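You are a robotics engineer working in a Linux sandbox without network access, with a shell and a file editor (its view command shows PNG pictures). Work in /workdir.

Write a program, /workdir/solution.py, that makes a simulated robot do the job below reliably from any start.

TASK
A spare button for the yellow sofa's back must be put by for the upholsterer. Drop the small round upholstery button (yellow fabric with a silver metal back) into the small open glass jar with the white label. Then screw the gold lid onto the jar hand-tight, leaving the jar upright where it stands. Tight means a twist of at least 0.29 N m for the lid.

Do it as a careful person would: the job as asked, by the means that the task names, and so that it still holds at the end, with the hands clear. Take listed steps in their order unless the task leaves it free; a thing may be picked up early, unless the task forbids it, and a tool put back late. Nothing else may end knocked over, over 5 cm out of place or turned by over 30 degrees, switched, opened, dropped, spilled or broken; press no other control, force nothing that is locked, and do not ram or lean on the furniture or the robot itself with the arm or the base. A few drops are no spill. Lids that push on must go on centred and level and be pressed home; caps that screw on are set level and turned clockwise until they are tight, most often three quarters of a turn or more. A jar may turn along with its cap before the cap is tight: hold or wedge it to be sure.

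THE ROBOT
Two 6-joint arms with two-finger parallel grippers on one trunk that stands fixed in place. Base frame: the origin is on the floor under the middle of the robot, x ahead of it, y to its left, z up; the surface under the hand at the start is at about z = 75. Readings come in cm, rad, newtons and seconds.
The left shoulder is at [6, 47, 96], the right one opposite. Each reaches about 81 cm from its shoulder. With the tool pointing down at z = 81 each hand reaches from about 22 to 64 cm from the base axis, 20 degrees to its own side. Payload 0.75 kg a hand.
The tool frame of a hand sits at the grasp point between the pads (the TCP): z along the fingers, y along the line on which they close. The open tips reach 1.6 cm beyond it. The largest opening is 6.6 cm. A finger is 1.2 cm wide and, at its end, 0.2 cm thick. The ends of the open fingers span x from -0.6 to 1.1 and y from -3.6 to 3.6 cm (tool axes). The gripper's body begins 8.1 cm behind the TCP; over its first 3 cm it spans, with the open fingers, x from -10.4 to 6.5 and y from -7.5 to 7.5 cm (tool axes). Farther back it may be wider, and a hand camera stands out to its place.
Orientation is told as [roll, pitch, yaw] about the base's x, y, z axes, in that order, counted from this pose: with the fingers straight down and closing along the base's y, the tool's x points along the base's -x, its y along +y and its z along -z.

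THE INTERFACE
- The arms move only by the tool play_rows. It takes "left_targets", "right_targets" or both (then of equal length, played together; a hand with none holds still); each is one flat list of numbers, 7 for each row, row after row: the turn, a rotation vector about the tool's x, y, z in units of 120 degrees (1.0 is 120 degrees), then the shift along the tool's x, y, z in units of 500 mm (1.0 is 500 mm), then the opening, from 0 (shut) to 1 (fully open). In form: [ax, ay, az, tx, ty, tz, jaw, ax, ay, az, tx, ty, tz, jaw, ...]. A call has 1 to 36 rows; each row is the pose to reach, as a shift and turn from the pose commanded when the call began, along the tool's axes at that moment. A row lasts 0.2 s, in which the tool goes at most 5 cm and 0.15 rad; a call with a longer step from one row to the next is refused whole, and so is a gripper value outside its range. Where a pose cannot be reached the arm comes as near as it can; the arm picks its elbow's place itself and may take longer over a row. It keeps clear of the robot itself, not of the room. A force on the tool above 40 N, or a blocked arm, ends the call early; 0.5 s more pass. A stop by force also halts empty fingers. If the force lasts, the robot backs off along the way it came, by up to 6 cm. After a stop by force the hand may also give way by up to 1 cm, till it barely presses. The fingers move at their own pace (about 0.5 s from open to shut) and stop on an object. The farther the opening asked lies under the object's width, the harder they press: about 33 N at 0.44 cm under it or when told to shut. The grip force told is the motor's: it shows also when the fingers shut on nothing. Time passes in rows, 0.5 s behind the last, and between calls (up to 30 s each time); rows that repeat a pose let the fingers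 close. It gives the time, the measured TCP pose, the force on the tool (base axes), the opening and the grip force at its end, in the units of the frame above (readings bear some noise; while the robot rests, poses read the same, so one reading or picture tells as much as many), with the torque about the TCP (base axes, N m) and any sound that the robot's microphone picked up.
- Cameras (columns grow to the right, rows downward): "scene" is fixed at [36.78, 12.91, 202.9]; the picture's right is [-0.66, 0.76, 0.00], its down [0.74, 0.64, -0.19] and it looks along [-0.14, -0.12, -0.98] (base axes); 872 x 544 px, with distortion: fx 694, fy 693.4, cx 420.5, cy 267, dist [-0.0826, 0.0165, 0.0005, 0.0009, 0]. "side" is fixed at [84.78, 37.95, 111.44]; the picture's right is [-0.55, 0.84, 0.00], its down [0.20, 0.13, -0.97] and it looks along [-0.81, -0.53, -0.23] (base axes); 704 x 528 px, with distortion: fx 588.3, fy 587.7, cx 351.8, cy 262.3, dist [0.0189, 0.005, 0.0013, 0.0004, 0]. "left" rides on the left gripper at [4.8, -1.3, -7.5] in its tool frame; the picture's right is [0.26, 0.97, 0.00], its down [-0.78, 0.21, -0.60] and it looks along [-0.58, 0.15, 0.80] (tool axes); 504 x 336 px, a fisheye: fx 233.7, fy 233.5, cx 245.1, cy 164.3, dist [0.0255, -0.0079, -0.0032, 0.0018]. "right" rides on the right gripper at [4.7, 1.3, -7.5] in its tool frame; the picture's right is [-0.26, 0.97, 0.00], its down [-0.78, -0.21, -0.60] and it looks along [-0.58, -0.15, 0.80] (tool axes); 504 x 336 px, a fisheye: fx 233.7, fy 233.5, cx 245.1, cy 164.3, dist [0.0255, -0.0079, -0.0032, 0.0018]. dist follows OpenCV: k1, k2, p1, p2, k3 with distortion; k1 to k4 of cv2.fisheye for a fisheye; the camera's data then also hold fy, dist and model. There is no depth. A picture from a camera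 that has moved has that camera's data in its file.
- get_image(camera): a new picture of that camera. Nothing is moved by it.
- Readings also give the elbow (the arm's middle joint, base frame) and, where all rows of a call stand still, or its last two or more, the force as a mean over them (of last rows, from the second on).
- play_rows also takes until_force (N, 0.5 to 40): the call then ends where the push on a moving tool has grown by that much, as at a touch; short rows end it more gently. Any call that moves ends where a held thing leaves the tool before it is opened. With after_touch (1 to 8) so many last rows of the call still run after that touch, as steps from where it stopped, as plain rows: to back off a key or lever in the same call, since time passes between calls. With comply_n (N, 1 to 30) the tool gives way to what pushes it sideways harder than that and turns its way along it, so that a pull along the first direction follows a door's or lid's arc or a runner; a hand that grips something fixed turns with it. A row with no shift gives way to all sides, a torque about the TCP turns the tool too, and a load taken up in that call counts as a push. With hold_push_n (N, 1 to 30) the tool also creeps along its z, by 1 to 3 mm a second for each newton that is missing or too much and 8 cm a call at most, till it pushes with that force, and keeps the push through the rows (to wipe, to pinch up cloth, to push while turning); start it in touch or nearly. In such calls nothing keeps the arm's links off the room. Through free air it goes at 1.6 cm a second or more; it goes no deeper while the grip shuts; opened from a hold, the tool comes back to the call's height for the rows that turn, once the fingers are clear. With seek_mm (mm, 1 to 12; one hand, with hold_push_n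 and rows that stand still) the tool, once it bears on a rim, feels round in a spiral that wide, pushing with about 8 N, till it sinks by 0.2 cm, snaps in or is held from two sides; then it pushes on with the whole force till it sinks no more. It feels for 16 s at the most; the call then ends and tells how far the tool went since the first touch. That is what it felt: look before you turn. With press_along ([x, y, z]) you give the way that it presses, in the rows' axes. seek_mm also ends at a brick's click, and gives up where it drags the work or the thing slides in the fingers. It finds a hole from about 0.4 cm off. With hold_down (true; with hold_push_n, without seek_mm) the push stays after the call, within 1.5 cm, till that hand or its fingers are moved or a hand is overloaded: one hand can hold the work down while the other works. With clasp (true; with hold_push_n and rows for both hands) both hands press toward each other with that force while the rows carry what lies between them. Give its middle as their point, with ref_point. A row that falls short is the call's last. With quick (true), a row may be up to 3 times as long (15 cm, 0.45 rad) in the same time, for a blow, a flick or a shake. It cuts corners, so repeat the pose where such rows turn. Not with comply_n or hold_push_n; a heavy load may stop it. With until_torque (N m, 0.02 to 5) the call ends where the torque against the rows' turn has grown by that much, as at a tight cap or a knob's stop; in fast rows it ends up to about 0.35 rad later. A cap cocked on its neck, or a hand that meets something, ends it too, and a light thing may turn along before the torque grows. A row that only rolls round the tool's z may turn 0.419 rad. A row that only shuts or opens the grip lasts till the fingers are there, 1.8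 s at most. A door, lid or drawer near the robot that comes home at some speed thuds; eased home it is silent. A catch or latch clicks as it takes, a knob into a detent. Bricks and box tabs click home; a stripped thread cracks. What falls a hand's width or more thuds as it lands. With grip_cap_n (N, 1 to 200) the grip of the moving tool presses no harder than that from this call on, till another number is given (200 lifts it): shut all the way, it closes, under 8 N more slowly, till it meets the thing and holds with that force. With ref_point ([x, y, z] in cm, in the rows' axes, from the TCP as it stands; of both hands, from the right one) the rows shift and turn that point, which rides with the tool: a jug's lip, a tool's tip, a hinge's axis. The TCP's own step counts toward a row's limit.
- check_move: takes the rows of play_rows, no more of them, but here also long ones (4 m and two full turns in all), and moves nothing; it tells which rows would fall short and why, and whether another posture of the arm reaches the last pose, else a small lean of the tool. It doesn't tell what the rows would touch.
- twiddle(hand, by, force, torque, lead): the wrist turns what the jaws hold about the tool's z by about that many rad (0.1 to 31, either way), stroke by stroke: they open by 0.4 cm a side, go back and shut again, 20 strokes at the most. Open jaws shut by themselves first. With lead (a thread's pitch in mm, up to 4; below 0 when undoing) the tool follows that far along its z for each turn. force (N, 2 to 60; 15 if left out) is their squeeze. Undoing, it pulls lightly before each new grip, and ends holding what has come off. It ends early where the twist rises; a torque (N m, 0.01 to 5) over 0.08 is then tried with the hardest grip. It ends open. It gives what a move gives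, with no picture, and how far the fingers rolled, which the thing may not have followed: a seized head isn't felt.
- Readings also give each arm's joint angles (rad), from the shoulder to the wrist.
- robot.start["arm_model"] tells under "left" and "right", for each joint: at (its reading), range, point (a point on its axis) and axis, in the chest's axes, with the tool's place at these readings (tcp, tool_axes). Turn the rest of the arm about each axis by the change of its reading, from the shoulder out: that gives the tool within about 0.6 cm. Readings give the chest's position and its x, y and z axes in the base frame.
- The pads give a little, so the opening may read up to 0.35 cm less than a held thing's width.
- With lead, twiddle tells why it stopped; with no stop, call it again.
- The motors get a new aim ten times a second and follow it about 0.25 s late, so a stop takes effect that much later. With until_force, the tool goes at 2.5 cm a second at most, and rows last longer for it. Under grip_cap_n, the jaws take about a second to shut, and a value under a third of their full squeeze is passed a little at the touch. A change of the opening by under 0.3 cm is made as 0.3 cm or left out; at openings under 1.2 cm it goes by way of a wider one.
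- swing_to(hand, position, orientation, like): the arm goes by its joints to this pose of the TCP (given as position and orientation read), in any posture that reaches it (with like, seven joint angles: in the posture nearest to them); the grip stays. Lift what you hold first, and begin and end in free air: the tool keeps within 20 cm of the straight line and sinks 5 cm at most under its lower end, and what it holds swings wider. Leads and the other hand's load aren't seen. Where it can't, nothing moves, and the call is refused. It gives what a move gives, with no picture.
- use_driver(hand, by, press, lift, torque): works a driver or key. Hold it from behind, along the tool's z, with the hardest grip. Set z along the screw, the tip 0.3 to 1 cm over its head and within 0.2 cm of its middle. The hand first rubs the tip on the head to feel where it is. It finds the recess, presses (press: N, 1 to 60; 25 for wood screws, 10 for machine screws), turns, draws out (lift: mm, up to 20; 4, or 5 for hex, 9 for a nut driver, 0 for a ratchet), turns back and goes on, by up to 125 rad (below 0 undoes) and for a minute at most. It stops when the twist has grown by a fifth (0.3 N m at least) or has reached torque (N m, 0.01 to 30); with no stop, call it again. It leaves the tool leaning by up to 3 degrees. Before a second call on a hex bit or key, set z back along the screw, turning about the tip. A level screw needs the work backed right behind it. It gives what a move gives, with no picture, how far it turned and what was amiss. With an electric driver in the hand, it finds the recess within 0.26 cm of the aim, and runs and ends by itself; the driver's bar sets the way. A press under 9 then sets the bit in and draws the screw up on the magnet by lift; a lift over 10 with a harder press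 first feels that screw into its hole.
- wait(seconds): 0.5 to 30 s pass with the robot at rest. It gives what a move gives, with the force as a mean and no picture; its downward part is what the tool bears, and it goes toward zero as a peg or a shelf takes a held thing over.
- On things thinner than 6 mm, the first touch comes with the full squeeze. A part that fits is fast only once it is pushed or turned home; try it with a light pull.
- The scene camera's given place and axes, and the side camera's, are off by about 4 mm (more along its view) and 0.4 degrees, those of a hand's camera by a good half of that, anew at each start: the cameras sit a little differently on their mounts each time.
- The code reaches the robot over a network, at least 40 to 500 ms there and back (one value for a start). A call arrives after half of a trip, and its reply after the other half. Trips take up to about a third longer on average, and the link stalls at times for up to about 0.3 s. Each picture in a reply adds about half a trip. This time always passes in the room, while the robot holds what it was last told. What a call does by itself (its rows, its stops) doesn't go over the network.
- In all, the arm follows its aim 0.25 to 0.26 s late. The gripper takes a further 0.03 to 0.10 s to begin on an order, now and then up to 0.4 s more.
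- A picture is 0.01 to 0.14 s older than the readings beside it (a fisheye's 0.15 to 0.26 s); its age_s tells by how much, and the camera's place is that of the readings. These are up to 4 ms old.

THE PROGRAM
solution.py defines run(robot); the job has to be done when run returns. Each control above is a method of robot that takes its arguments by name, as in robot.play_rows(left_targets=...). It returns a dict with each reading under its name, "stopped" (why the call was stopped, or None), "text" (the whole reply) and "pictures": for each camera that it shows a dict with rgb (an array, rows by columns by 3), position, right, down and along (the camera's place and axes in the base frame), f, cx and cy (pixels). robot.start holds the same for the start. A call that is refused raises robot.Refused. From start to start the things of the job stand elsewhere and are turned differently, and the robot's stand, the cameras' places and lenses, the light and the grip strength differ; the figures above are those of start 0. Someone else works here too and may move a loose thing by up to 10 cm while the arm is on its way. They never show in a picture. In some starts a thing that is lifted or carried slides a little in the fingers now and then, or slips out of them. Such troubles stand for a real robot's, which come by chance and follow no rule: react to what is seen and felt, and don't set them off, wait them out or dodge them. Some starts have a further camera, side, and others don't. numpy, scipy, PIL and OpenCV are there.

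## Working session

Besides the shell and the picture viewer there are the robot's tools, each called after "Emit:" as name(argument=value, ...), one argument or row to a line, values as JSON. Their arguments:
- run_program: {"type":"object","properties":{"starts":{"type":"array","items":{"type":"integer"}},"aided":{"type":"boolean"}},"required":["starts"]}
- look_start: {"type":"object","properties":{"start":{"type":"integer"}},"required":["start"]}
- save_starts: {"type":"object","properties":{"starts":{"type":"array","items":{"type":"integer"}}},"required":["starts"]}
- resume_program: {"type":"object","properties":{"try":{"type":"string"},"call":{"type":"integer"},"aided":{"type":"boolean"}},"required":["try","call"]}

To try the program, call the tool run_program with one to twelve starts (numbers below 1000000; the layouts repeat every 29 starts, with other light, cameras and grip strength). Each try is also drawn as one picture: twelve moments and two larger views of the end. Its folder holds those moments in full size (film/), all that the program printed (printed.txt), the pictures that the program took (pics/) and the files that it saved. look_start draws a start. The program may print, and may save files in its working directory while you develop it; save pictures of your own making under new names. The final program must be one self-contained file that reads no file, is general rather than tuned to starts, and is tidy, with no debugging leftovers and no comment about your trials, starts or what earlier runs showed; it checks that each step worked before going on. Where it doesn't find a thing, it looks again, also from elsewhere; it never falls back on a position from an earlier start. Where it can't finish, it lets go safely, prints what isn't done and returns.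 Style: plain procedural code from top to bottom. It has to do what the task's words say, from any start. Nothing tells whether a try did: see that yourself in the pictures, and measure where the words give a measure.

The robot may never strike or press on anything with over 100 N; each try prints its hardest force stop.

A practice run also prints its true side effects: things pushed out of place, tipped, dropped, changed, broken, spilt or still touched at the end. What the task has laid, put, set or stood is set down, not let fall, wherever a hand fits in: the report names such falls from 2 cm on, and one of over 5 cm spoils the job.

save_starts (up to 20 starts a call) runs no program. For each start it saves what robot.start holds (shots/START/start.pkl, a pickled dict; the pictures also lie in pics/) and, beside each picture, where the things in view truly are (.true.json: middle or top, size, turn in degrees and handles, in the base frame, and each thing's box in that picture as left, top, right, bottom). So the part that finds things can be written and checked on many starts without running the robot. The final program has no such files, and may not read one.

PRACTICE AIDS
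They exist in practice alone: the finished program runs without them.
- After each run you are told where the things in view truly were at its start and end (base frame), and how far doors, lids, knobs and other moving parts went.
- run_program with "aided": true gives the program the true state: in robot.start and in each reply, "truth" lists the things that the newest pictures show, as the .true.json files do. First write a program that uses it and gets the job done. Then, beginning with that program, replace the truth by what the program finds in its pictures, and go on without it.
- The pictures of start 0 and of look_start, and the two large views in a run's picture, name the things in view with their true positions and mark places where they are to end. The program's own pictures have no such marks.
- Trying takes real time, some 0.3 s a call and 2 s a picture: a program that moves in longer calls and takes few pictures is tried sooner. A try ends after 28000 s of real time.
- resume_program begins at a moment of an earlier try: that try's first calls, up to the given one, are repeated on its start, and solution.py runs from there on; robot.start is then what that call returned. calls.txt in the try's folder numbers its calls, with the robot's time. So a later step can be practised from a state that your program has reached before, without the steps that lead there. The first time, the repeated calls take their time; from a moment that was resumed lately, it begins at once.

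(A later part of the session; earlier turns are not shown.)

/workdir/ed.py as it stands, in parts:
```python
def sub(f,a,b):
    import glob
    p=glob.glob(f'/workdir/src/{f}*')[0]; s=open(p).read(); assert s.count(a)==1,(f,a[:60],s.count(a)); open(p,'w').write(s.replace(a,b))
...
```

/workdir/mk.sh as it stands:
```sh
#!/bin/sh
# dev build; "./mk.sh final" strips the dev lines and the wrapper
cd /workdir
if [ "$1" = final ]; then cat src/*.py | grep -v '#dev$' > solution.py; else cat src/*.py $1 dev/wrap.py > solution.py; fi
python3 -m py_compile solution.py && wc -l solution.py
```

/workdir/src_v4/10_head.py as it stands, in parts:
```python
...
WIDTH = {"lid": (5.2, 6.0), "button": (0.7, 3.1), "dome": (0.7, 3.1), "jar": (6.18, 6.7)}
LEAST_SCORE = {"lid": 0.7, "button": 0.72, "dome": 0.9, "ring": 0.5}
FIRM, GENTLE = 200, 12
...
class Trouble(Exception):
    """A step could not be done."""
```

```bash
cd /workdir && cat src/40_plan.py src/50_task.py | head -c 29000
```

```text
# ---------------------------------------------------------------- planning

def grip_place(kind, middle, axes):
    """Where the TCP goes to pinch a thing, with the fingertips just over its underside."""
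    outward = axes[:, 2] * FLAT
    height = TABLE - HEIGHT[kind] + (0.2 if kind == "lid" else 0.1) + 0.7 * np.linalg.norm(outward)
    return middle + (0.6 if kind == "lid" else 0.8) * outward + height * UP - axes @ TIPS


def drop_place(jar, axes):
    return jar + (JAR_TOP - HEIGHT["ring"] + 0.3) * UP - axes @ TIPS


def hold_place(jar, axes, short):
    """Where the TCP goes to pinch the jar's body, with the tips `short` of its middle."""
    return jar - 3.2 * UP - short * unit(axes[:, 2] * FLAT) - axes @ TIPS


def backed_off(place, axes, height):
    """A place on the way in, so much higher up, from which the hand camera sees the goal."""
    back = UP - 2 * axes[:, 2]
    return place + height * back / back[2]


def overhead(place, axes):
    return backed_off(place, axes, 6.0) * FLAT + TRAVEL * UP


def approach_cost(hand, place, axes, jar):
    stops = (place, backed_off(place, axes, 6.0), overhead(place, axes))
    return max(awkwardness(hand, stop, axes, jar) for stop in stops)


def best_azimuth(hand, lean, middle, place_of, jar):
    """The cost and tool axes of the easiest side from which to come in at this lean."""
    options = []
    for offset in np.arange(-120, 121, 15) * DEG:
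        axes = leaning(bearing(hand, middle) + offset, lean)
        options.append((approach_cost(hand, place_of(axes), axes, jar) + 0.3 * offset**2, axes))
    return min(options, key=lambda option: option[0])


def plan_button(kind, button, jar):
    """The hand for the button, with its axes for picking and for dropping."""
    options = []
    for hand in HANDS:
        for lean in np.array([5, 15, 25, 35, 45]) * DEG:
            pick_cost, pick = best_azimuth(hand, lean, button, lambda axes: grip_place(kind, button, axes), jar)
            drop_cost, drop = best_azimuth(hand, lean, jar, lambda axes: drop_place(jar, axes), None)
            options.append((pick_cost + drop_cost + 8 * (lean - 15 * DEG)**2, hand, pick, drop))
    plan_button.cost = min(o[0] for o in options)  #dev
    return min(options, key=lambda option: option[0])[1:]


def plan_lid(lid, jar):
    """Which hand turns and which holds, and how both lean so that they stay apart."""
    turner, holder = sorted(HANDS, key=lambda hand: np.linalg.norm(lid - shoulder(hand)))
    holds = bearing(holder, jar) + np.arange(-90, 91, 5) * DEG
    hold_costs = [approach_cost(holder, hold_place(jar, axes, 0.0), axes, None)
                  for axes in (leaning(azimuth, HOLD_LEAN) for azimuth in holds)]
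    turns = bearing(turner, jar) + np.arange(-90, 91, 10) * DEG
    options = []
    for lean in np.arange(25, 56, 5) * DEG:
        pick_cost, pick = best_azimuth(turner, lean, lid, lambda axes: grip_place("lid", lid, axes), jar)
        costs = np.array([awkwardness(turner, grip_place("lid", jar + 3.0 * UP, axes), axes)
                          for axes in (leaning(azimuth, lean) for azimuth in turns)])
        for middle in turns[3:-3]:
            within = np.abs(turns - middle) < STROKE / 2 + DEG
            for hold, hold_cost in zip(holds, hold_costs):
                crowding = max(0.0, 125 - np.arccos(np.cos(turns[within] - hold).max()) / DEG)
                cost = pick_cost + costs[within].max() + hold_cost + 0.1 * crowding**2 + 10 * lean**2
                options.append((cost, pick, leaning(middle + STROKE / 2, lean), leaning(hold, HOLD_LEAN)))
    plan_lid.cost = min(o[0] for o in options)  #dev
    return (turner, holder, *min(options, key=lambda option: option[0])[1:])


# ------------------------------------------------------- looking and moving

def withdraw(robot, hand):
    """Back out the way in and rise over everything."""
    place, axes = pose(hand)
    if place[2] < TRAVEL - 2:
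        back = backed_off(place, axes, min(6.0, TRAVEL - place[2])), axes
        follow(robot, hand, line((place, axes), back, 1.5) + line(back, (back[0] * FLAT + TRAVEL * UP, axes)))


def park(robot, hand):
    withdraw(robot, hand)
    swing(robot, hand, np.array(PARK[hand]), TOOL_DOWN)


def relax(robot, hand):
    """Take the strain out of the joints, so that the hand neither creeps nor springs away."""
    low, high = arms[hand]["band"]
    arms[hand]["lead"] = low + (high - low) * [0.5, 0.65, 0.5, 0.5, 0.5, 0.5]
    follow(robot, hand, [pose(hand)], push=np.zeros(3))


def locate(robot, *kinds):
    """Where a thing lies, and as which kind it shows: by the scene camera, else by the hands' from above."""
    for camera, lookout in [("scene", None)] + LOOKOUTS:
        if lookout:
            swing(robot, camera, np.array(lookout), TOOL_DOWN)
            move(robot, camera, np.array(lookout), TOOL_DOWN)
        view = look(robot, camera)
        if lookout:
            park(robot, camera)
        for kind in kinds:
            place, score = search(view, kind, np.array([39.0, 0.0, HEIGHT[kind]]), (20, 38, 0))
            print('locate', kind, camera, place, score)  #dev
            if score > LEAST_SCORE[kind]:
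                return place, kind
    raise Trouble(f"the {kinds[0]} is nowhere to be seen")


def sighted(hand, offset):
    """Each sighting under these joint offsets: x, y, height over where it should be, and tilt."""
    rows = []
    for kind, angles, middle, axis in arms[hand]["sightings"]:
        tcp, tool, _ = forward(hand, angles + offset)
        rows.append([*(tcp + tool @ middle - HEIGHT[kind] * UP), *(tool @ axis)[:2]])
    return np.array(rows)


def learn_offsets(hand, kind, middle, axis):
    """Fit the joints' offsets so that all things seen stand upright, at their height and in one place.

    Gives the newly seen middle as it lies under these offsets.
    """
    arm = arms[hand]
    tcp, tool = pose(hand)
    arm["sightings"].append((kind, joints(hand) - arm["offset"], (middle - tcp) @ tool, axis @ tool))
    stayed = np.linalg.norm(np.diff(sighted(hand, arm["offset"])[:, :2], axis=0), axis=1) < 2.0

    def misfit(offset):
        rows = sighted(hand, offset)
        wander = np.diff(rows[:, :2], axis=0)[stayed]
        return np.r_[wander.ravel() / 0.15, rows[:, 2] / 0.2, rows[:, 3:].ravel() / DEG, offset / OFFSET_SPREAD]

    arm["offset"] = least_squares(misfit, arm["offset"], loss="soft_l1", x_scale=DEG, xtol=1e-3).x
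    print('offset', hand, arm["offset"] / DEG, 'res', sighted(hand, arm["offset"])[-1, 2:] / [1, DEG, DEG])  #dev
    return sighted(hand, arm["offset"])[-1, :3] + HEIGHT[kind] * UP


def see(robot, hand, kind, guess):
    """The middle and axis of a thing that stands on the table, by the hand's camera."""
    view = look(robot, hand)
    middle = search(view, kind, guess, (3.5, 3.5, 1.5))[0]
    if kind == "lid":
        middle, axis = measure(view, "lid from above", fit(view, kind, middle)[0], 0.5)
    else:
        middle, axis = measure(view, kind, middle, 0.35 if arms[hand]["load"] else 0.55)
    if np.linalg.norm(middle - guess) > 4:
        raise Trouble(f"the {kind} is not where it was seen")
    return middle, axis


def home_in(robot, hand, kind, middle, axes, stops):
    """Come nearer stop by stop, looking at each until the thing stays where it was seen."""
    for offset, steady in stops:
        for _ in range(4):
            move(robot, hand, middle + offset, axes, within=0.6, tries=2)
            before = middle
            middle, axis = see(robot, hand, kind, before)
            if kind in ("ring", "lid") and not arms[hand]["load"]:
                middle = learn_offsets(hand, kind, middle, axis)
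            if np.linalg.norm(middle - before) < steady:
                break
        else:
            raise Trouble(f"the {kind} does not stay in one place")
    return middle


def survey_jar(robot, hand, jar, axes):
    """Look into the jar's mouth along the fingers; gives the middle of its ring."""
    offset = -8.0 * axes[:, 2]
    swing(robot, hand, (jar + offset) * FLAT + TRAVEL * UP, axes)
    return home_in(robot, hand, "ring", jar, axes, [(offset, 1.0)])


def pick_up(robot, hand, kind, middle, axes):
    """Pinch a thing that lies on the table and lift it."""
    offset = grip_place(kind, np.zeros(3), axes)
    withdraw(robot, hand)
    swing(robot, hand, overhead(middle + offset, axes), axes)
    stops = [(backed_off(offset, axes, height), steady) for height, steady in ((6.0, 1.5), (3.0, 0.25))]
    middle = home_in(robot, hand, kind, middle, axes, stops)
    set_jaws(robot, hand, min(OPENING, WIDTH[kind][1] + 1.3))
    descend(robot, hand, middle + offset + 1.7 * UP, axes, 0.2)
    descend(robot, hand, middle + offset, axes, 0.2)
    found = measure(look(robot, hand), "lid from above" if kind == "lid" else kind, middle, 0.4)[0]
    if np.linalg.norm(found - middle) > 0.7:
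        raise Trouble(f"the {kind} is not between the fingers")
    if kind != "lid":
        # Only fingertips that touch the table get well round the button's low rim.
        z0 = pose(hand)[0][2]  #dev
        follow(robot, hand, [(middle + offset, axes)] * 3, push=-1.5 * UP)
        print('touch', z0 - (middle + offset)[2], pose(hand)[0] - middle - offset)  #dev
    set_jaws(robot, hand, 0.0, grip_cap_n=FIRM if kind == "lid" else GENTLE)
    arms[hand]["load"] = kind, *pose(hand)
    move(robot, hand, pose(hand)[0] + 2.0 * UP, pose(hand)[1], step=1.0)
    withdraw(robot, hand)


# -------------------------------------------------------------- the button

def button_lies_in(robot, jar):
    """Whether the scene camera shows the button on the jar's floor, either way up."""
    view, floor = look(robot, "scene"), jar * FLAT + (TABLE + 1.0) * UP
    print('in jar', *[search(view, kind, floor, (2.0, 2.0, 0))[1] for kind in ("dome", "button")])  #dev
    return any(search(view, kind, floor, (2.0, 2.0, 0))[1] > 0.8 * LEAST_SCORE[kind] for kind in ("button", "dome"))


def drop_button(robot):
    jar = locate(robot, "ring")[0]
    button, kind = locate(robot, "button", "dome")
    if np.linalg.norm((button - jar)[:2]) < JAR_RADIUS - 0.7:
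        return
    hand, pick, drop = plan_button(kind, button, jar)
    ring = survey_jar(robot, hand, jar, drop)
    pick_up(robot, hand, kind, button, pick)
    offset = drop_place(np.zeros(3), drop)
    ring = survey_jar(robot, hand, ring, drop)
    ring = home_in(robot, hand, "ring", ring, drop, [(offset + 1.5 * UP, 0.4)])
    descend(robot, hand, ring + offset, drop, 0.2)
    arms[hand]["load"] = None
    set_jaws(robot, hand, readings[hand + "_grip_width"] + 0.8)
    move(robot, hand, ring + offset + 3 * UP, drop)
    set_jaws(robot, hand, OPENING)
    park(robot, hand)
    if not button_lies_in(robot, jar):
        raise Trouble("the button does not show in the jar")


# --------------------------------------------------------- holding the jar

def stand_by_jar(robot, hand, jar, axes):
    """Bring the open fingers before the jar's body; gives the middle of its ring."""
    jar = survey_jar(robot, hand, jar, turn(20 * DEG * axes[:, 1]) @ axes)
    stops = [(hold_place(np.zeros(3), axes, short), steady) for short, steady in ((6.0, 1.0), (3.2, 0.3))]
    return home_in(robot, hand, "ring", jar, axes, stops)


def pinch_jar(robot, hand, jar, axes):
    """The jar is about as wide as the jaws open: pinch it as near its middle as the tips get."""
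    jar = see(robot, hand, "ring", jar)[0]
    move(robot, hand, hold_place(jar, axes, 2.4), axes, within=0.15, step=0.5, tries=3)
    move(robot, hand, hold_place(jar, axes, 1.5), axes, step=0.3)
    for _ in range(4):
        move(robot, hand, hold_place(jar, axes, 0.5), axes, step=0.2)
        set_jaws(robot, hand, JAR_PINCH, grip_cap_n=FIRM)
        relax(robot, hand)
        jar = see(robot, hand, "ring", jar)[0]
        print('pinch miss', (pose(hand)[0] - hold_place(jar, pose(hand)[1], 0.8)) * FLAT @ axes)  #dev
        if holds(hand, "jar"):
            return jar
        set_jaws(robot, hand, OPENING)
    raise Trouble("the jar could not be held")


def deepen_pinch(robot, hand, axes):
    """Where the jar has crept toward the fingertips, push them on again; the other hand must steady it."""
    outward = unit(axes[:, 2] * FLAT)
    for _ in range(3):
        width = readings[hand + "_grip_width"]
        if width > DEEP_PINCH:
            return
        goal = pose(hand)[0] + 1.7 * (OPENING - width) * outward, axes
        set_jaws(robot, hand, OPENING)
        follow(robot, hand, line(pose(hand), goal, 0.1) + [goal] * 3, push=1.5 * outward)
        set_jaws(robot, hand, JAR_PINCH)
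        relax(robot, hand)
    if not holds(hand, "jar"):
        raise Trouble("the jar has slipped from the fingers")


def release_jar(robot, hand):
    set_jaws(robot, hand, OPENING)
    place, axes = pose(hand)
    move(robot, hand, place - 4.0 * unit(axes[:, 2] * FLAT), axes, step=0.4)


# ----------------------------------------------------------------- the lid

def seat_lid(robot, turner, holder, ring, level, axes):
    """Centre the lid over the jar's neck by the holder's camera and set it on.

    `ring` is the ring as the holder sees it; `level` is where the turner's TCP would
    be with the lid's middle on that of the ring. Gives the turner's axes.
    """
    swing(robot, turner, level * FLAT + TRAVEL * UP, axes)
    away, drift = unit(pose(holder)[1][:, 2] * FLAT), np.zeros(3)
    for nudge in (0.0, 0.0, 0.15, -0.15, 0.3, -0.3):
        estimates = []
        for height in (4.8, 4.0, 3.4):
            descend(robot, turner, level + height * UP, axes, 0.15)
            view, place = look(robot, holder), pose(turner)[0]
            ring = measure(view, "ring", ring)[0]
            lid = search(view, "lid from below", ring + place - level, (1.5, 1.5, 1.0))[0]
            lid, axis = measure(view, "lid from below", lid)
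            print('hover', height, lid - ring, _rel())  #dev
            estimates.append(place - (lid - ring))
            level = np.mean(estimates[-2:], axis=0)
            if axis[2] < np.cos(2.5 * DEG) and height > 3.5:
                axes = turn(np.cross(axis, UP)) @ axes
                estimates.clear()
        goal = level + nudge * away
        descend(robot, turner, goal + 2.7 * UP, axes, 0.1)
        move(robot, turner, goal - drift + 1.7 * UP, axes, step=0.15)
        follow(robot, turner, [pose(turner)] * 3, push=-3.0 * UP)
        print('!seat', pose(turner)[0] - level, _rel())  #dev
        if pose(turner)[0][2] - level[2] < 1.8:
            arms[turner]["load"] = None
            return axes
        drift += 0.7 * (pose(turner)[0] - goal) * FLAT
    raise Trouble("the lid does not go onto the jar's neck")


def see_lid_on_jar(robot, hand, guess):
    """The lid's middle by the hand's camera. Its size, its height and the guess vote on how far off it is."""
    view = look(robot, hand)
    ray = measure(view, "lid's top", guess, 0.5)[0] - view["place"]
    by_height = (HEIGHT["lid's top"] - view["place"][2]) / ray[2]
    by_guess = (guess - view["place"]) @ ray / (ray @ ray)
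    print('votes', (np.array([by_height, by_guess]) - 1) * np.linalg.norm(ray))  #dev
    return view["place"] + np.median([1.0, by_height, by_guess]) * ray


def release_lid(robot, hand):
    relax(robot, hand)
    set_jaws(robot, hand, OPENING)
    move(robot, hand, pose(hand)[0] + 2.2 * UP, pose(hand)[1], step=1.0)


def regrip_lid(robot, hand, lid, axes):
    """Let go of the lid, swing back and take it anew; gives its middle."""
    offset = grip_place("lid", np.zeros(3), axes)
    for _ in range(3):
        release_lid(robot, hand)
        move(robot, hand, lid + backed_off(offset, axes, 2.5), axes)
        lid = see_lid_on_jar(robot, hand, lid)
        descend(robot, hand, lid + offset + 1.6 * UP, axes, 0.25)
        descend(robot, hand, lid + offset, axes, 0.2)
        set_jaws(robot, hand, 0.0)
        if holds(hand, "lid") and np.linalg.norm(pose(hand)[0] - lid - offset) < 0.6:
            return lid
    raise Trouble("the lid could not be gripped again")


def is_tight(twists):
    """Whether the lid has stopped dead, or has gone on resisting with more than the twist asked for."""
    resisting = sum(twist > TIGHT + 0.04 for twist in twists[-5:])
    return resisting >= 3 or (resisting == 2 and twists[-1] > 2 * TIGHT)


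def turn_stroke(robot, turner, holder, lid, axes, drag, twists):
    """Turn the lid clockwise in steps and note its twist, until a grip slides or it is tight; gives the torques."""
    place, width, torques = pose(turner)[0], readings[holder + "_grip_width"], []
    for step in range(STROKE_STEPS):
        turns = turn(np.outer(step + np.array([0.5, 1.0, 1.0]), -UP * STROKE / STROKE_STEPS))
        poses = [(lid + rot @ (place - lid), rot @ axes) for rot in turns]
        if follow(robot, turner, poses, push=PRESS) or np.linalg.norm(pose(turner)[0] - poses[-1][0]) > 0.7:
            print('!slid', step, _turned(), pose(turner)[0] - poses[-1][0])  #dev
            break
        torques.append(readings[turner + "_torque"][2])
        twists.append(torques[-1] - drag[step])
        print('X', 0, step, _turned(), _jar(), torques[-1], round(twists[-1], 2), readings[holder + "_grip_width"])  #dev
        if is_tight(twists) or readings[holder + "_grip_width"] < width - 0.15:
            break
    print('stroke', width, readings[holder + "_grip_width"], _turned())  #dev
    return torques


def screw_lid(robot, turner, holder, axes, first, hold):
    """Turn the lid stroke by stroke until it is tight; gives its middle."""
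    lid = pose(turner)[0] - grip_place("lid", np.zeros(3), first)
    lid = see_lid_on_jar(robot, turner, lid * FLAT + HEIGHT["lid's top"] * UP)
    free_strokes, twists = [], []
    for _ in range(12):
        follow(robot, turner, [pose(turner)] * 2, push=PRESS)
        deepen_pinch(robot, holder, hold)
        place, tool = pose(turner)
        # The arm's own friction shows in the torque: the first, free strokes tell how much.
        drag = np.median(free_strokes[:3], axis=0) if free_strokes else np.full(STROKE_STEPS, 0.25)
        torques = turn_stroke(robot, turner, holder, lid, axes, drag, twists)
        if len(torques) == STROKE_STEPS:
            free_strokes.append(torques)
        relax(robot, turner)
        follow(robot, turner, [pose(turner)] * 2, push=PRESS)
        if not is_tight(twists):
            deepen_pinch(robot, holder, hold)
        lid[:2] = (pose(turner)[0] + pose(turner)[1] @ tool.T @ (lid - place))[:2]
        if is_tight(twists):
            print('!tight', _turned(), np.array(twists[-6:]))  #dev
            if len(twists) * STROKE / STROKE_STEPS < np.pi:
                raise Trouble("the lid jams before it is down")
            return lid
        lid, axes = regrip_lid(robot, turner, lid, first), first
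    raise Trouble("the lid does not come tight")


def close_jar(robot):
    jar, lid = locate(robot, "ring")[0], locate(robot, "lid")[0]
    turner, holder, pick, first, hold = plan_lid(lid, jar)
    ring = stand_by_jar(robot, holder, jar, hold)
    jar = survey_jar(robot, turner, jar, turn(-STROKE * UP) @ first)
    survey_jar(robot, turner, jar, first)
    survey = len(arms[turner]["sightings"]) - 1
    pick_up(robot, turner, "lid", lid, pick)
    jar = sighted(turner, arms[turner]["offset"])[survey, :3] + HEIGHT["ring"] * UP
    held = pinch_jar(robot, holder, ring, hold)
    axes = seat_lid(robot, turner, holder, held, grip_place("lid", jar + held - ring, first), first)
    progress["lid is on"] = True
    lid = screw_lid(robot, turner, holder, axes, first, hold)
    release_jar(robot, holder)
    release_lid(robot, turner)
    move(robot, turner, backed_off(grip_place("lid", lid, first), first, 3.0), first)
    if np.linalg.norm(see_lid_on_jar(robot, turner, lid) - lid) > 2.0:
        raise Trouble("the closed jar does not stand where it was let go")


# ----------------------------------------------------------------- the job

def clear_hands(robot):
    """Put back what is carried, let go of what stands on the table and park both arms."""
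    for hand in HANDS:
        if holds(hand, "jar"):
            release_jar(robot, hand)
    for hand in sorted(HANDS, key=lambda hand: arms[hand]["load"] is not None):
        if arms[hand]["load"]:
            _, place, axes = arms[hand]["load"]
            move(robot, hand, pose(hand)[0] * FLAT + TRAVEL * UP, pose(hand)[1], step=1.0)
            swing(robot, hand, place * FLAT + TRAVEL * UP, axes)
            descend(robot, hand, place, axes, 0.5)
            arms[hand]["load"] = None
        set_jaws(robot, hand, OPENING)
        park(robot, hand)


def run(robot):
    set_up_arms(robot.start)
    progress.clear()
    for hand in HANDS:
        calibrate_camera(hand, make_view(hand, robot.start["pictures"][hand]))
    steps = [(drop_button, "the button is not in the jar"), (close_jar, "the lid is not screwed on tight")]
    for _ in range(8):
        try:
            clear_hands(robot)
            if not steps or progress:
                break
            steps[0][0](robot)
            steps.pop(0)
        except (Trouble, robot.Refused) as trouble:
            print("!Trouble:", trouble)
    for _, lack in steps:
        print("Not done:", lack)
```

```bash
cd /workdir && cat ed.py && cat dev/wrap.py && python3 - <<'E'
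from ed import *
sub('10','LEAST_SCORE = {"lid": 0.7, "button": 0.72, "dome": 0.9, "ring": 0.5}','LEAST_SCORE = {"lid": 0.75, "button": 0.72, "dome": 0.85, "ring": 0.5}')
sub('50','[1] > 0.8 * LEAST_SCORE[kind] for kind in ("button", "dome"))','[1] > 0.55 for kind in ("button", "dome"))')
sub('50','''                break
        else:
            raise Trouble(f"the {kind} does not stay in one place")''','''                break
        if np.linalg.norm(middle - before) > 1.5:
            raise Trouble(f"the {kind} does not stay in one place")''')
sub('50','((6.0, 1.0), (3.2, 0.3))','((6.0, 1.0), (3.2, 0.8))')
E
./mk.sh; cat sm.py
```

```text
def sub(f,a,b):
    import glob
    p=glob.glob(f'/workdir/src/{f}*')[0]; s=open(p).read(); assert s.count(a)==1,(f,a[:60],s.count(a)); open(p,'w').write(s.replace(a,b))
def fn(f,name,new):
    import glob,re
    p=glob.glob(f'/workdir/src/{f}*')[0]; s=open(p).read()
    m=re.search(rf'^def {name}\(.*?(?=\n\n\n|\n*\Z)',s,re.S|re.M); assert m,name
    open(p,'w').write(s[:m.start()]+new.strip('\n')+s[m.end():] if new.strip() else s[:m.start()]+s[m.end()+3:])

# ======== dev wrapper ========
import pickle as _pk, io as _io, contextlib as _cl, traceback as _tb
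_LOG=[]; _TRUTH={}
def _rel():
    return np.array(_TRUTH['lid']['centre'])-[*_TRUTH['button jar']['centre'][:2],82.8] if _TRUTH and not _T0.update(a=_TRUTH['lid']['yaw']-_TRUTH['button jar']['yaw']) else ''
_T0={}
def _turned(): return (_T0.setdefault('a',_TRUTH['lid']['yaw']-_TRUTH['button jar']['yaw'])-_TRUTH['lid']['yaw']+_TRUTH['button jar']['yaw'])%360 if _TRUTH else 0
def _jar(): return _TRUTH['button jar']['yaw'] if _TRUTH else 0
class _Rob:
    def __init__(s,r): s.r=r; s.start=r.start; s.Refused=r.Refused; s.n=0; s.keep('start',{},r.start)
    def keep(s,name,kw,rep):
        for t in rep.get('truth',[]): _TRUTH[t['name']]=t
        import copy
        _LOG.append((name,kw,dict(rep),{k:v for k,v in readings.items() if k not in('pictures','truth','text')},{h:{k:copy.deepcopy(v) for k,v in a.items() if k in('offset','sightings','mount','aim','band','lead','jaw','load')} for h,a in arms.items()}))
    def __getattr__(s,name):
        def f(**kw):
            rep=getattr(s.r,name)(**kw); s.n+=1; s.keep(name,kw,rep)
            tr=' '.join(f"{k[:1] if k!='button jar' else 'j'}{_TRUTH[k]['centre']}y{_TRUTH[k].get('yaw')}t{_TRUTH[k].get('tilt')}" for k in('upholstery button','button jar','lid') if k in _TRUTH).replace(', ',' ')
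            if name=='get_image': print(f'  #{s.n} pic',kw['camera'])
            else:
                h='left' if 'left_targets' in kw else 'right'
                ex=[l for l in rep['text'].split('\n') if not l.startswith(('left_','right_','chest','t:')) and 'joints allow' not in l and not l.startswith('stops so far')]
                if h+'_position' in rep: print(f"  #{s.n} t{rep['t']:.0f} {h[0]}{len(kw.get(h+'_targets',[]))//7} p{rep[h+'_position']} F{rep[h+'_force']} T{rep[h+'_torque']} w{rep[h+'_grip_width']} g{rep[h+'_gripper_force']:.0f}".replace(', ',' '),tr if tr!=getattr(_Rob,'last','') else '',*ex); _Rob.last=tr
            return rep
        return f
_run=run
def run(robot):
    np.set_printoptions(suppress=True,linewidth=200,precision=2)
    buf=_io.StringIO()
    try:
        with _cl.redirect_stdout(buf): _run(_Rob(robot))
    except Exception: buf.write(_tb.format_exc()+'!EXC '+_tb.format_exc().split('\n')[-2])
    open('out.txt','w').write(buf.getvalue()); _pk.dump(_LOG,open('log.pkl','wb'))
    print('\n'.join(l for l in buf.getvalue().split('\n') if l[:1] in('!','N','D'))[-700:])
1004 solution.py
import sys,re,glob,numpy as np
for pat in sys.argv[1:]:
  for d in sorted(glob.glob(f'/workdir/runs/{pat}*'),key=lambda d:(d.split('_')[0],int(d.split('start')[1]))):
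    L=open(d+'/out.txt').read().split('\n'); X=np.array([l.split()[1:] for l in L if l.startswith('X ')],float)
    o=d.split('/')[-1]+' '
    if len(X):
        fr=X[:30]; o+='free tw %.2f/%.2f '%(fr[:,5].min(),fr[:,5].max())+'w '+' '.join('%d>%d'%tuple(round(100*float(x)-600) for x in l.split()[1:3]) for l in L if l.startswith('stroke'))
        o+=' | '+' '.join('%d:%d'%(r[2]-200 if r[2] else r[0],100*r[5]) for r in X[31:])+' jar%d'%((X[0,3]-X[-1,3]+180)%360-180)
    sc={}
    for l in L:
        m=re.match(r'spot (.*?) \[.*seen (\S+) agree (\S+)',l)
        if m: sc.setdefault(m[1].split()[-1][:2],[]).append(float(m[2]))
        m=re.match(r'locate (\w+) .* (\S+)$',l)
        if m: sc.setdefault(m[1][:1].upper(),[]).append(float(m[2]))
        if l.startswith('in jar'): sc.setdefault('J',[]).append(float(l.split()[-1]))
    print(o,'|',' '.join('%s%d'%(k,100*min(v)) for k,v in sc.items()),'pinch',sum(l.startswith('pinch') for l in L))
```

Emit:
run_program(
  starts=[40,41,42,43,44,45,46,47,48,49],
)

```text
start 40: the program ran to its end; ended at 297 s after 220 calls; force stops 0; side effects: none; picture: runs/028_start40/film.png
truly, at the start (base frame, cm): upholstery button middle [26.3, 4.0, 75.8], turned -128.0 degrees; button jar middle [45.9, -13.3, 79.6], turned 157.0 degrees; lid middle [35.0, -17.0, 75.7], turned -90.0 degrees; spare sofa leg middle [60.0, -11.0, 87.9], turned -86.0 degrees; fabric swatch middle [59.6, 7.9, 75.1], its own corners [[53.4, 14.7, 75.2], [52.8, 1.8, 75.1], [65.7, 1.1, 75.1], [66.3, 14.0, 75.1]], 100% lying open; spare corner block middle [60.0, -11.0, 76.9], turned -86.0 degrees; fabric swatch middle [59.6, 23.9, 75.1], its own corners [[52.9, 30.3, 75.1], [53.3, 17.4, 75.1], [66.2, 17.6, 75.1], [65.8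, 30.5, 75.1]], 100% lying open
truly, at the end (base frame, cm): upholstery button middle [46.2, -14.1, 76.2], turned 150.0 degrees; button jar middle [46.2, -13.9, 79.6], turned 161.0 degrees; lid middle [46.2, -13.9, 83.9], turned 115.0 degrees; fabric swatch middle [59.6, 39.9, 75.1], its own corners [[53.6, 47.0, 75.1], [52.6, 34.0, 75.1], [65.5, 32.9, 75.1], [66.5, 45.8, 75.2]], 100% lying open; armrest cover middle [63.0, -38.4, 76.5], its own corners [[50.6, -22.7, 76.5], [50.7, -52.1, 76.5], [73.4, -53.1, 76.9], [73.4, -23.9, 76.6]], 100% lying open; fabric swatch middle [59.6, 55.9, 75.1], its own corners [[52.8, 62.2, 75.1], [53.4, 49.3, 75.1], [66.3, 49.7, 75.1], [65.7, 62.6, 75.1]], 100% lying open; pressing board middle [62.8, -38.0, 75.7], turned -90.0 degrees; fabric swatch middle [59.6, 23.9, 75.1], its own corners [[52.9, 30.3, 75.1], [53.3, 17.4, 75.1], [66.2, 17.6, 75.1], [65.8, 30.5, 75.1]], 100% lying open
!seat [-0.03 -0.01  1.48] 
!tight 0 [0.05 0.02 0.15 0.41 0.45 0.54]

start 41: the program ran to its end; ended at 273 s after 206 calls; force stops 0; side effects: none; picture: runs/028_start41/film.png
truly, at the start (base frame, cm): upholstery button middle [30.1, 7.6, 75.8], turned -164.0 degrees; button jar middle [33.3, -2.3, 79.6], turned -22.0 degrees; lid middle [40.0, -17.0, 75.7], turned -90.0 degrees; spare sofa leg middle [65.0, -11.0, 87.9], turned -86.0 degrees; spare corner block middle [65.0, -11.0, 76.9], turned -86.0 degrees; fabric swatch middle [64.6, 7.9, 75.1], its own corners [[58.4, 14.7, 75.2], [57.8, 1.8, 75.1], [70.7, 1.1, 75.1], [71.3, 14.0, 75.1]], 100% lying open; fabric swatch middle [64.6, 23.9, 75.1], its own corners [[57.9, 30.3, 75.1], [58.3, 17.4, 75.1], [71.2, 17.6, 75.1], [70.8, 30.5, 75.1]], 100%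 lying open; sewing drawer middle [52.0, 19.7, 63.7], slid to 0.0 (shut 0.0, open 32.0); armrest cover middle [68.0, -38.4, 76.5], its own corners [[55.6, -22.7, 76.5], [55.7, -52.1, 76.5], [78.4, -53.1, 76.9], [78.4, -23.9, 76.6]], 100% lying open; pressing board middle [67.8, -38.0, 75.7], turned -90.0 degrees
truly, at the end (base frame, cm): upholstery button middle [32.6, -2.6, 76.2], turned -137.0 degrees; button jar middle [32.9, -2.5, 79.6], turned -25.0 degrees; lid middle [32.9, -2.5, 83.9], turned 62.0 degrees; fabric swatch middle [64.6, 39.9, 75.1], its own corners [[58.6, 47.0, 75.1], [57.6, 34.0, 75.1], [70.5, 32.9, 75.1], [71.5, 45.8, 75.2]], 100% lying open
truly, parts that move: sewing drawer slides from 0 (shut) to 320 (open) mm: 0 at the start, 0 to 0 on the way, 0 at the end; linen drawer slides from 0 (shut) to 320 (open) mm: 0 at the start, 0 to 0 on the way, 0 at the end
!seat [-0.05 -0.07  1.45] 
!tight 0 [-0.02  0.03  0.2   0.39  0.53  0.71]

start 42: the program ran to its end; ended at 378 s after 239 calls; force stops 0; side effects: none; picture: runs/028_start42/film.png
truly, at the start (base frame, cm): upholstery button middle [47.2, 19.6, 75.8], turned 139.0 degrees; button jar middle [44.4, -8.2, 79.6], turned 11.0 degrees; lid middle [35.0, -12.0, 75.7], turned -90.0 degrees; spare sofa leg middle [60.0, -6.0, 87.9], turned -86.0 degrees; fabric swatch middle [59.6, 12.9, 75.1], its own corners [[53.4, 19.8, 75.2], [52.8, 6.8, 75.1], [65.7, 6.1, 75.1], [66.3, 19.1, 75.1]], 100% lying open; spare corner block middle [60.0, -6.0, 76.9], turned -86.0 degrees; fabric swatch middle [59.6, 28.9, 75.1], its own corners [[52.9, 35.3, 75.1], [53.3, 22.4, 75.1], [66.2, 22.6, 75.1], [65.8, 35.5, 75.1]], 100% lying open
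truly, at the end (base frame, cm): upholstery button middle [44.4, -8.0, 76.2], turned 79.0 degrees; button jar middle [44.6, -8.5, 79.6], turned 4.0 degrees; lid middle [44.6, -8.5, 83.9], turned 100.0 degrees; fabric swatch middle [59.6, 44.9, 75.1], its own corners [[53.6, 52.0, 75.1], [52.6, 39.1, 75.1], [65.5, 37.9, 75.1], [66.5, 50.8, 75.2]], 100% lying open; armrest cover middle [63.0, -33.4, 76.5], its own corners [[50.6, -17.7, 76.5], [50.7, -47.1, 76.5], [73.4, -48.1, 76.9], [73.4, -18.9, 76.6]], 100% lying open; pressing board middle [62.8, -33.0, 75.7], turned -90.0 degrees; fabric swatch middle [59.6, 28.9, 75.1], its own corners [[52.9, 35.3, 75.1], [53.3, 22.4, 75.1], [66.2, 22.6, 75.1], [65.8, 35.5, 75.1]], 100% lying open
truly, parts that move: sticky lint roll turns from 0 (shut) to 360 (open) degrees: -0 at the start, -0 to -0 on the way, -0 at the end; dial turns from 0 (shut) to 355 (open) degrees: 0 at the start, 0 to 0 on the way, 0 at the end
!Trouble: the button is not in the fingers
!seat [-0.04  0.03  1.5 ] 
!tight 0 [0.02 0.   0.09 0.41 0.46 0.51]

start 43: the program ran to its end; ended at 394 s after 273 calls; force stops 0; side effects: none; picture: runs/028_start43/film.png
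truly, at the start (base frame, cm): upholstery button middle [34.9, 18.0, 75.8], turned 96.0 degrees; button jar middle [40.7, 4.7, 79.6], turned -109.0 degrees; lid middle [35.0, -12.0, 75.7], turned -90.0 degrees; spare sofa leg middle [60.0, -6.0, 87.9], turned -86.0 degrees; spare corner block middle [60.0, -6.0, 76.9], turned -86.0 degrees; fabric swatch middle [59.6, 12.9, 75.1], its own corners [[53.4, 19.8, 75.2], [52.8, 6.8, 75.1], [65.7, 6.1, 75.1], [66.3, 19.1, 75.1]], 100% lying open
truly, at the end (base frame, cm): upholstery button middle [39.6, 3.8, 76.2], turned 41.0 degrees; button jar middle [40.2, 4.0, 79.6], turned -130.0 degrees; fabric swatch middle [59.6, 44.9, 75.1], its own corners [[53.6, 52.0, 75.1], [52.6, 39.1, 75.1], [65.5, 37.9, 75.1], [66.5, 50.8, 75.2]], 100% lying open; fabric swatch middle [59.6, 28.9, 75.1], its own corners [[52.9, 35.3, 75.1], [53.3, 22.4, 75.1], [66.2, 22.6, 75.1], [65.8, 35.5, 75.1]], 100% lying open; armrest cover middle [63.0, -33.4, 76.5], its own corners [[50.6, -17.7, 76.5], [50.7, -47.1, 76.5], [73.4, -48.1, 76.9], [73.4, -18.9, 76.6]], 100% lying open; lid middle [40.2, 4.0, 83.9], turned 66.0 degrees; pressing board middle [62.8, -33.0, 75.7], turned -90.0 degrees
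truly, parts that move: sewing drawer slides from 0 (shut) to 320 (open) mm: 0 at the start, 0 to 0 on the way, 0 at the end; dial turns from 0 (shut) to 355 (open) degrees: 0 at the start, 0 to 0 on the way, 0 at the end
!Trouble: the button does not show where it should
!Trouble: the button is not in the fingers
!seat [-0.04 -0.16  1.5 ] 
!tight 0 [0.29 0.23 0.41 0.31 0.39 0.43]

start 44: the program ran to its end; ended at 298 s after 222 calls; force stops 0; side effects: none; picture: runs/028_start44/film.png
truly, at the start (base frame, cm): upholstery button middle [37.4, 5.6, 75.8], turned 82.0 degrees; button jar middle [46.0, 1.9, 79.6], turned 76.0 degrees; lid middle [40.0, -12.0, 75.7], turned -90.0 degrees; spare sofa leg middle [65.0, -6.0, 87.9], turned -86.0 degrees
truly, at the end (base frame, cm): upholstery button middle [45.2, 1.4, 76.2], turned 35.0 degrees; button jar middle [45.8, 1.3, 79.6], turned 65.0 degrees; fabric swatch middle [64.6, 44.9, 75.1], its own corners [[58.6, 52.0, 75.1], [57.6, 39.1, 75.1], [70.5, 37.9, 75.1], [71.5, 50.8, 75.2]], 100% lying open
truly, parts that move: sewing drawer slides from 0 (shut) to 320 (open) mm: 0 at the start, 0 to 0 on the way, 0 at the end; dial turns from 0 (shut) to 355 (open) degrees: 0 at the start, 0 to 0 on the way, 0 at the end
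!seat [-0.07 -0.07  1.49] 
!tight 0 [0.03 0.17 0.18 0.37 0.33 0.35]

start 45: the program ran to its end; ended at 437 s after 243 calls; force stops 0; side effects: none; picture: runs/028_start45/film.png
truly, at the start (base frame, cm): upholstery button middle [37.7, 26.0, 75.8], turned -97.0 degrees; button jar middle [41.3, 8.6, 79.6], turned 37.0 degrees; lid middle [30.0, -7.0, 75.7], turned -90.0 degrees; spare sofa leg middle [55.0, -1.0, 87.9], turned -86.0 degrees; spare corner block middle [55.0, -1.0, 76.9], turned -86.0 degrees; fabric swatch middle [54.6, 17.9, 75.1], its own corners [[48.4, 24.7, 75.2], [47.8, 11.8, 75.1], [60.7, 11.1, 75.1], [61.3, 24.1, 75.1]], 100% lying open
truly, at the end (base frame, cm): upholstery button middle [40.8, 8.6, 76.2], turned -104.0 degrees; button jar middle [41.1, 8.5, 79.6], turned 39.0 degrees; fabric swatch middle [54.6, 49.9, 75.1], its own corners [[48.6, 57.0, 75.1], [47.6, 44.0, 75.1], [60.5, 42.9, 75.1], [61.5, 55.8, 75.2]], 100% lying open; fabric swatch middle [54.6, 33.9, 75.1], its own corners [[47.9, 40.3, 75.1], [48.3, 27.4, 75.1], [61.2, 27.6, 75.1], [60.8, 40.5, 75.1]], 100% lying open; iron heat dial middle [57.0, -63.5, 83.5], turned to 0.0 degrees (shut 0.0, open 270.0); lid middle [41.1, 8.5, 83.9], turned -18.0 degrees; armrest cover middle [58.0, -28.4, 76.5], its own corners [[45.6, -12.7, 76.5], [45.7, -42.1, 76.5], [68.4, -43.1, 76.9], [68.4, -13.9, 76.6]], 100% lying open; pressing board middle [57.8, -28.0, 75.7], turned -90.0 degrees; iron middle [57.0, -62.0, 83.2], turned -90.0 degrees; silicone iron rest middle [57.0, -62.0, 75.3], turned -90.0 degrees
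truly, parts that move: iron heat dial turns from 0 (shut) to 270 (open) degrees: 0 at the start, 0 to 0 on the way, 0 at the end; dial turns from 0 (shut) to 355 (open) degrees: 0 at the start, 0 to 0 on the way, 0 at the end; sticky lint roll turns from 0 (shut) to 360 (open) degrees: -0 at the start, -0 to -0 on the way, -0 at the end
!Trouble: the button is not in the fingers
!seat [-0.06  0.    1.49] 
!tight 0 [0.   0.04 0.2  0.38 0.46 1.1 ]

start 46: the program ran to its end; ended at 302 s after 219 calls; force stops 0; side effects: none; picture: runs/028_start46/film.png
truly, at the start (base frame, cm): upholstery button middle [29.7, -1.0, 75.8], turned 177.0 degrees; button jar middle [43.3, -0.4, 79.6], turned 63.0 degrees; lid middle [35.0, -12.0, 75.7], turned -90.0 degrees; spare sofa leg middle [60.0, -6.0, 87.9], turned -86.0 degrees; fabric swatch middle [59.6, 12.9, 75.1], its own corners [[53.4, 19.8, 75.2], [52.8, 6.8, 75.1], [65.7, 6.1, 75.1], [66.3, 19.1, 75.1]], 100% lying open; spare corner block middle [60.0, -6.0, 76.9], turned -86.0 degrees; fabric swatch middle [59.6, 28.9, 75.1], its own corners [[52.9, 35.3, 75.1], [53.3, 22.4, 75.1], [66.2, 22.6, 75.1], [65.8, 35.5, 75.1]], 100% lying open; sewing drawer middle [47.0, 24.7, 63.7], slid to 0.0 (shut 0.0, open 32.0); armrest cover middle [63.0, -33.4, 76.5], its own corners [[50.6, -17.7, 76.5], [50.7, -47.1, 76.5], [73.4, -48.1, 76.9], [73.4, -18.9, 76.6]], 100% lying open; pressing board middle [62.8, -33.0, 75.7], turned -90.0 degrees
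truly, at the end (base frame, cm): upholstery button middle [43.4, -0.8, 76.2], turned 118.0 degrees; button jar middle [43.4, -0.5, 79.6], turned 61.0 degrees; fabric swatch middle [59.6, 44.9, 75.1], its own corners [[53.6, 52.0, 75.1], [52.6, 39.1, 75.1], [65.5, 37.9, 75.1], [66.5, 50.8, 75.2]], 100% lying open; armrest cover middle [63.0, -33.4, 76.5], its own corners [[50.6, -17.7, 76.5], [50.7, -47.1, 76.5], [73.4, -48.1, 76.9], [73.4, -18.9, 76.6]], 100% lying open; pressing board middle [62.8, -33.0, 75.7], turned -90.0 degrees; linen drawer middle [47.0, -51.8, 63.7], slid to 0.0 (shut 0.0, open 32.0); fabric swatch middle [59.6, 28.9, 75.1], its own corners [[52.9, 35.3, 75.1], [53.3, 22.4, 75.1], [66.2, 22.6, 75.1], [65.8, 35.5, 75.1]], 100% lying open; iron heat dial middle [62.0, -68.5, 83.5], turned to 0.0 degrees (shut 0.0, open 270.0)
truly, parts that move: sewing drawer slides from 0 (shut) to 320 (open) mm: 0 at the start, 0 to 0 on the way, 0 at the end; linen drawer slides from 0 (shut) to 320 (open) mm: 0 at the start, 0 to 0 on the way, 0 at the end; iron heat dial turns from 0 (shut) to 270 (open) degrees: 0 at the start, 0 to 0 on the way, 0 at the end; dial turns from 0 (shut) to 355 (open) degrees: 0 at the start, 0 to 0 on the way, 0 at the end
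!seat [-0.03  0.07  1.45] 
!tight 0 [0.03 0.08 0.22 0.33 0.54 0.75]

start 47: the program ran to its end; ended at 250 s after 151 calls; force stops 0; side effects: button jar was pushed out of place; button jar is still touched; button jar was dropped, not set down; picture: runs/028_start47/film.png
truly, at the start (base frame, cm): upholstery button middle [46.1, 6.6, 75.8], turned -144.0 degrees; button jar middle [40.8, -5.1, 79.6], turned -124.0 degrees; lid middle [35.0, -17.0, 75.7], turned -90.0 degrees; spare sofa leg middle [60.0, -11.0, 87.9], turned -86.0 degrees; spare corner block middle [60.0, -11.0, 76.9], turned -86.0 degrees; fabric swatch middle [59.6, 7.9, 75.1], its own corners [[53.4, 14.8, 75.2], [52.8, 1.8, 75.1], [65.7, 1.1, 75.1], [66.3, 14.1, 75.1]], 100% lying open
truly, at the end (base frame, cm): upholstery button middle [21.7, 44.1, 75.3], turned -79.0 degrees; button jar middle [21.7, 44.5, 79.0], turned -73.0 degrees; lid middle [35.0, -17.0, 75.7], turned -90.0 degrees; fabric swatch middle [59.6, 39.9, 75.1], its own corners [[53.6, 47.0, 75.1], [52.6, 34.1, 75.1], [65.5, 32.9, 75.1], [66.5, 45.8, 75.2]], 100% lying open; armrest cover middle [63.0, -38.4, 76.5], its own corners [[50.6, -22.7, 76.5], [50.7, -52.1, 76.5], [73.4, -53.1, 76.9], [73.4, -23.9, 76.6]], 100% lying open; fabric swatch middle [59.6, 55.9, 75.1], its own corners [[52.8, 62.2, 75.1], [53.4, 49.3, 75.1], [66.3, 49.7, 75.1], [65.7, 62.6, 75.1]], 100% lying open; pressing board middle [62.8, -38.0, 75.7], turned -90.0 degrees; fabric swatch middle [59.6, 23.9, 75.1], its own corners [[52.9, 30.3, 75.1], [53.3, 17.4, 75.1], [66.2, 17.6, 75.1], [65.8, 30.5, 75.1]], 100% lying open
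truly, parts that move: dial turns from 0 (shut) to 355 (open) degrees: 0 at the start, 0 to 0 on the way, 0 at the end; sticky lint roll turns from 0 (shut) to 360 (open) degrees: -0 at the start, -0 to -0 on the way, -0 at the end
!Trouble: the button is not in the fingers
!Trouble: the button is not in the fingers
!Trouble: the ring is nowhere to be seen
!Trouble: the ring is nowhere to be seen
!Trouble: the ring is nowhere to be seen
!Trouble: the ring is nowhere to be seen
!Trouble: the ring is nowhere to be seen
!Trouble: the ring is nowhere to be seen
Not done: the button is not in the jar
Not done: the lid is not screwed on tight

start 48: the program ran to its end; ended at 294 s after 217 calls; force stops 0; side effects: none; picture: runs/028_start48/film.png
truly, at the start (base frame, cm): upholstery button middle [36.5, -7.5, 75.8], turned -96.0 degrees; button jar middle [45.6, -12.4, 79.6], turned 90.0 degrees; lid middle [35.0, -17.0, 75.7], turned -90.0 degrees; spare sofa leg middle [60.0, -11.0, 87.9], turned -86.0 degrees; fabric swatch middle [59.6, 7.9, 75.1], its own corners [[53.4, 14.7, 75.2], [52.8, 1.8, 75.1], [65.7, 1.1, 75.1], [66.3, 14.0, 75.1]], 100% lying open
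truly, at the end (base frame, cm): upholstery button middle [45.3, -13.4, 76.2], turned -58.0 degrees; button jar middle [45.4, -13.2, 79.6], turned 93.0 degrees; lid middle [45.4, -13.2, 83.9], turned 106.0 degrees; fabric swatch middle [59.6, 39.9, 75.1], its own corners [[53.6, 47.0, 75.1], [52.6, 34.0, 75.1], [65.5, 32.9, 75.1], [66.5, 45.8, 75.2]], 100% lying open; armrest cover middle [63.0, -38.4, 76.5], its own corners [[50.6, -22.7, 76.5], [50.7, -52.1, 76.5], [73.4, -53.1, 76.9], [73.4, -23.9, 76.6]], 100% lying open; fabric swatch middle [59.6, 55.9, 75.1], its own corners [[52.8, 62.2, 75.1], [53.4, 49.3, 75.1], [66.3, 49.7, 75.1], [65.7, 62.6, 75.1]], 100% lying open; pressing board middle [62.8, -38.0, 75.7], turned -90.0 degrees; fabric swatch middle [59.6, 23.9, 75.1], its own corners [[52.9, 30.3, 75.1], [53.3, 17.4, 75.1], [66.2, 17.6, 75.1], [65.8, 30.5, 75.1]], 100% lying open
truly, parts that move: dial turns from 0 (shut) to 355 (open) degrees: 0 at the start, 0 to 0 on the way, 0 at the end
!seat [-0.1  -0.08  1.49] 
!tight 0 [0.   0.1  0.18 0.36 0.54 0.56]

start 49: the program ran to its end; ended at 389 s after 272 calls; force stops 0; side effects: none; picture: runs/028_start49/film.png
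truly, at the start (base frame, cm): upholstery button middle [33.1, 11.5, 75.8], turned 107.0 degrees; button jar middle [49.0, -2.2, 79.6], turned -152.0 degrees; lid middle [40.0, -17.0, 75.7], turned -90.0 degrees; spare sofa leg middle [65.0, -11.0, 87.9], turned -86.0 degrees
truly, at the end (base frame, cm): upholstery button middle [48.5, -3.7, 76.2], turned 46.0 degrees; button jar middle [49.2, -3.7, 79.6], turned -177.0 degrees; fabric swatch middle [64.6, 39.9, 75.1], its own corners [[58.6, 47.0, 75.1], [57.6, 34.0, 75.1], [70.5, 32.9, 75.1], [71.5, 45.8, 75.2]], 100% lying open
truly, parts that move: sewing drawer slides from 0 (shut) to 320 (open) mm: 0 at the start, 0 to 0 on the way, 0 at the end; dial turns from 0 (shut) to 355 (open) degrees: 0 at the start, 0 to 0 on the way, 0 at the end
!Trouble: the button is not where it was seen
!seat [-0.1  -0.01  1.56] 
!slid 2 0 [ 0.34 -0.46 -0.22]
!tight 0 [ 0.53 -0.05  0.08  0.29  0.49  0.82]
```

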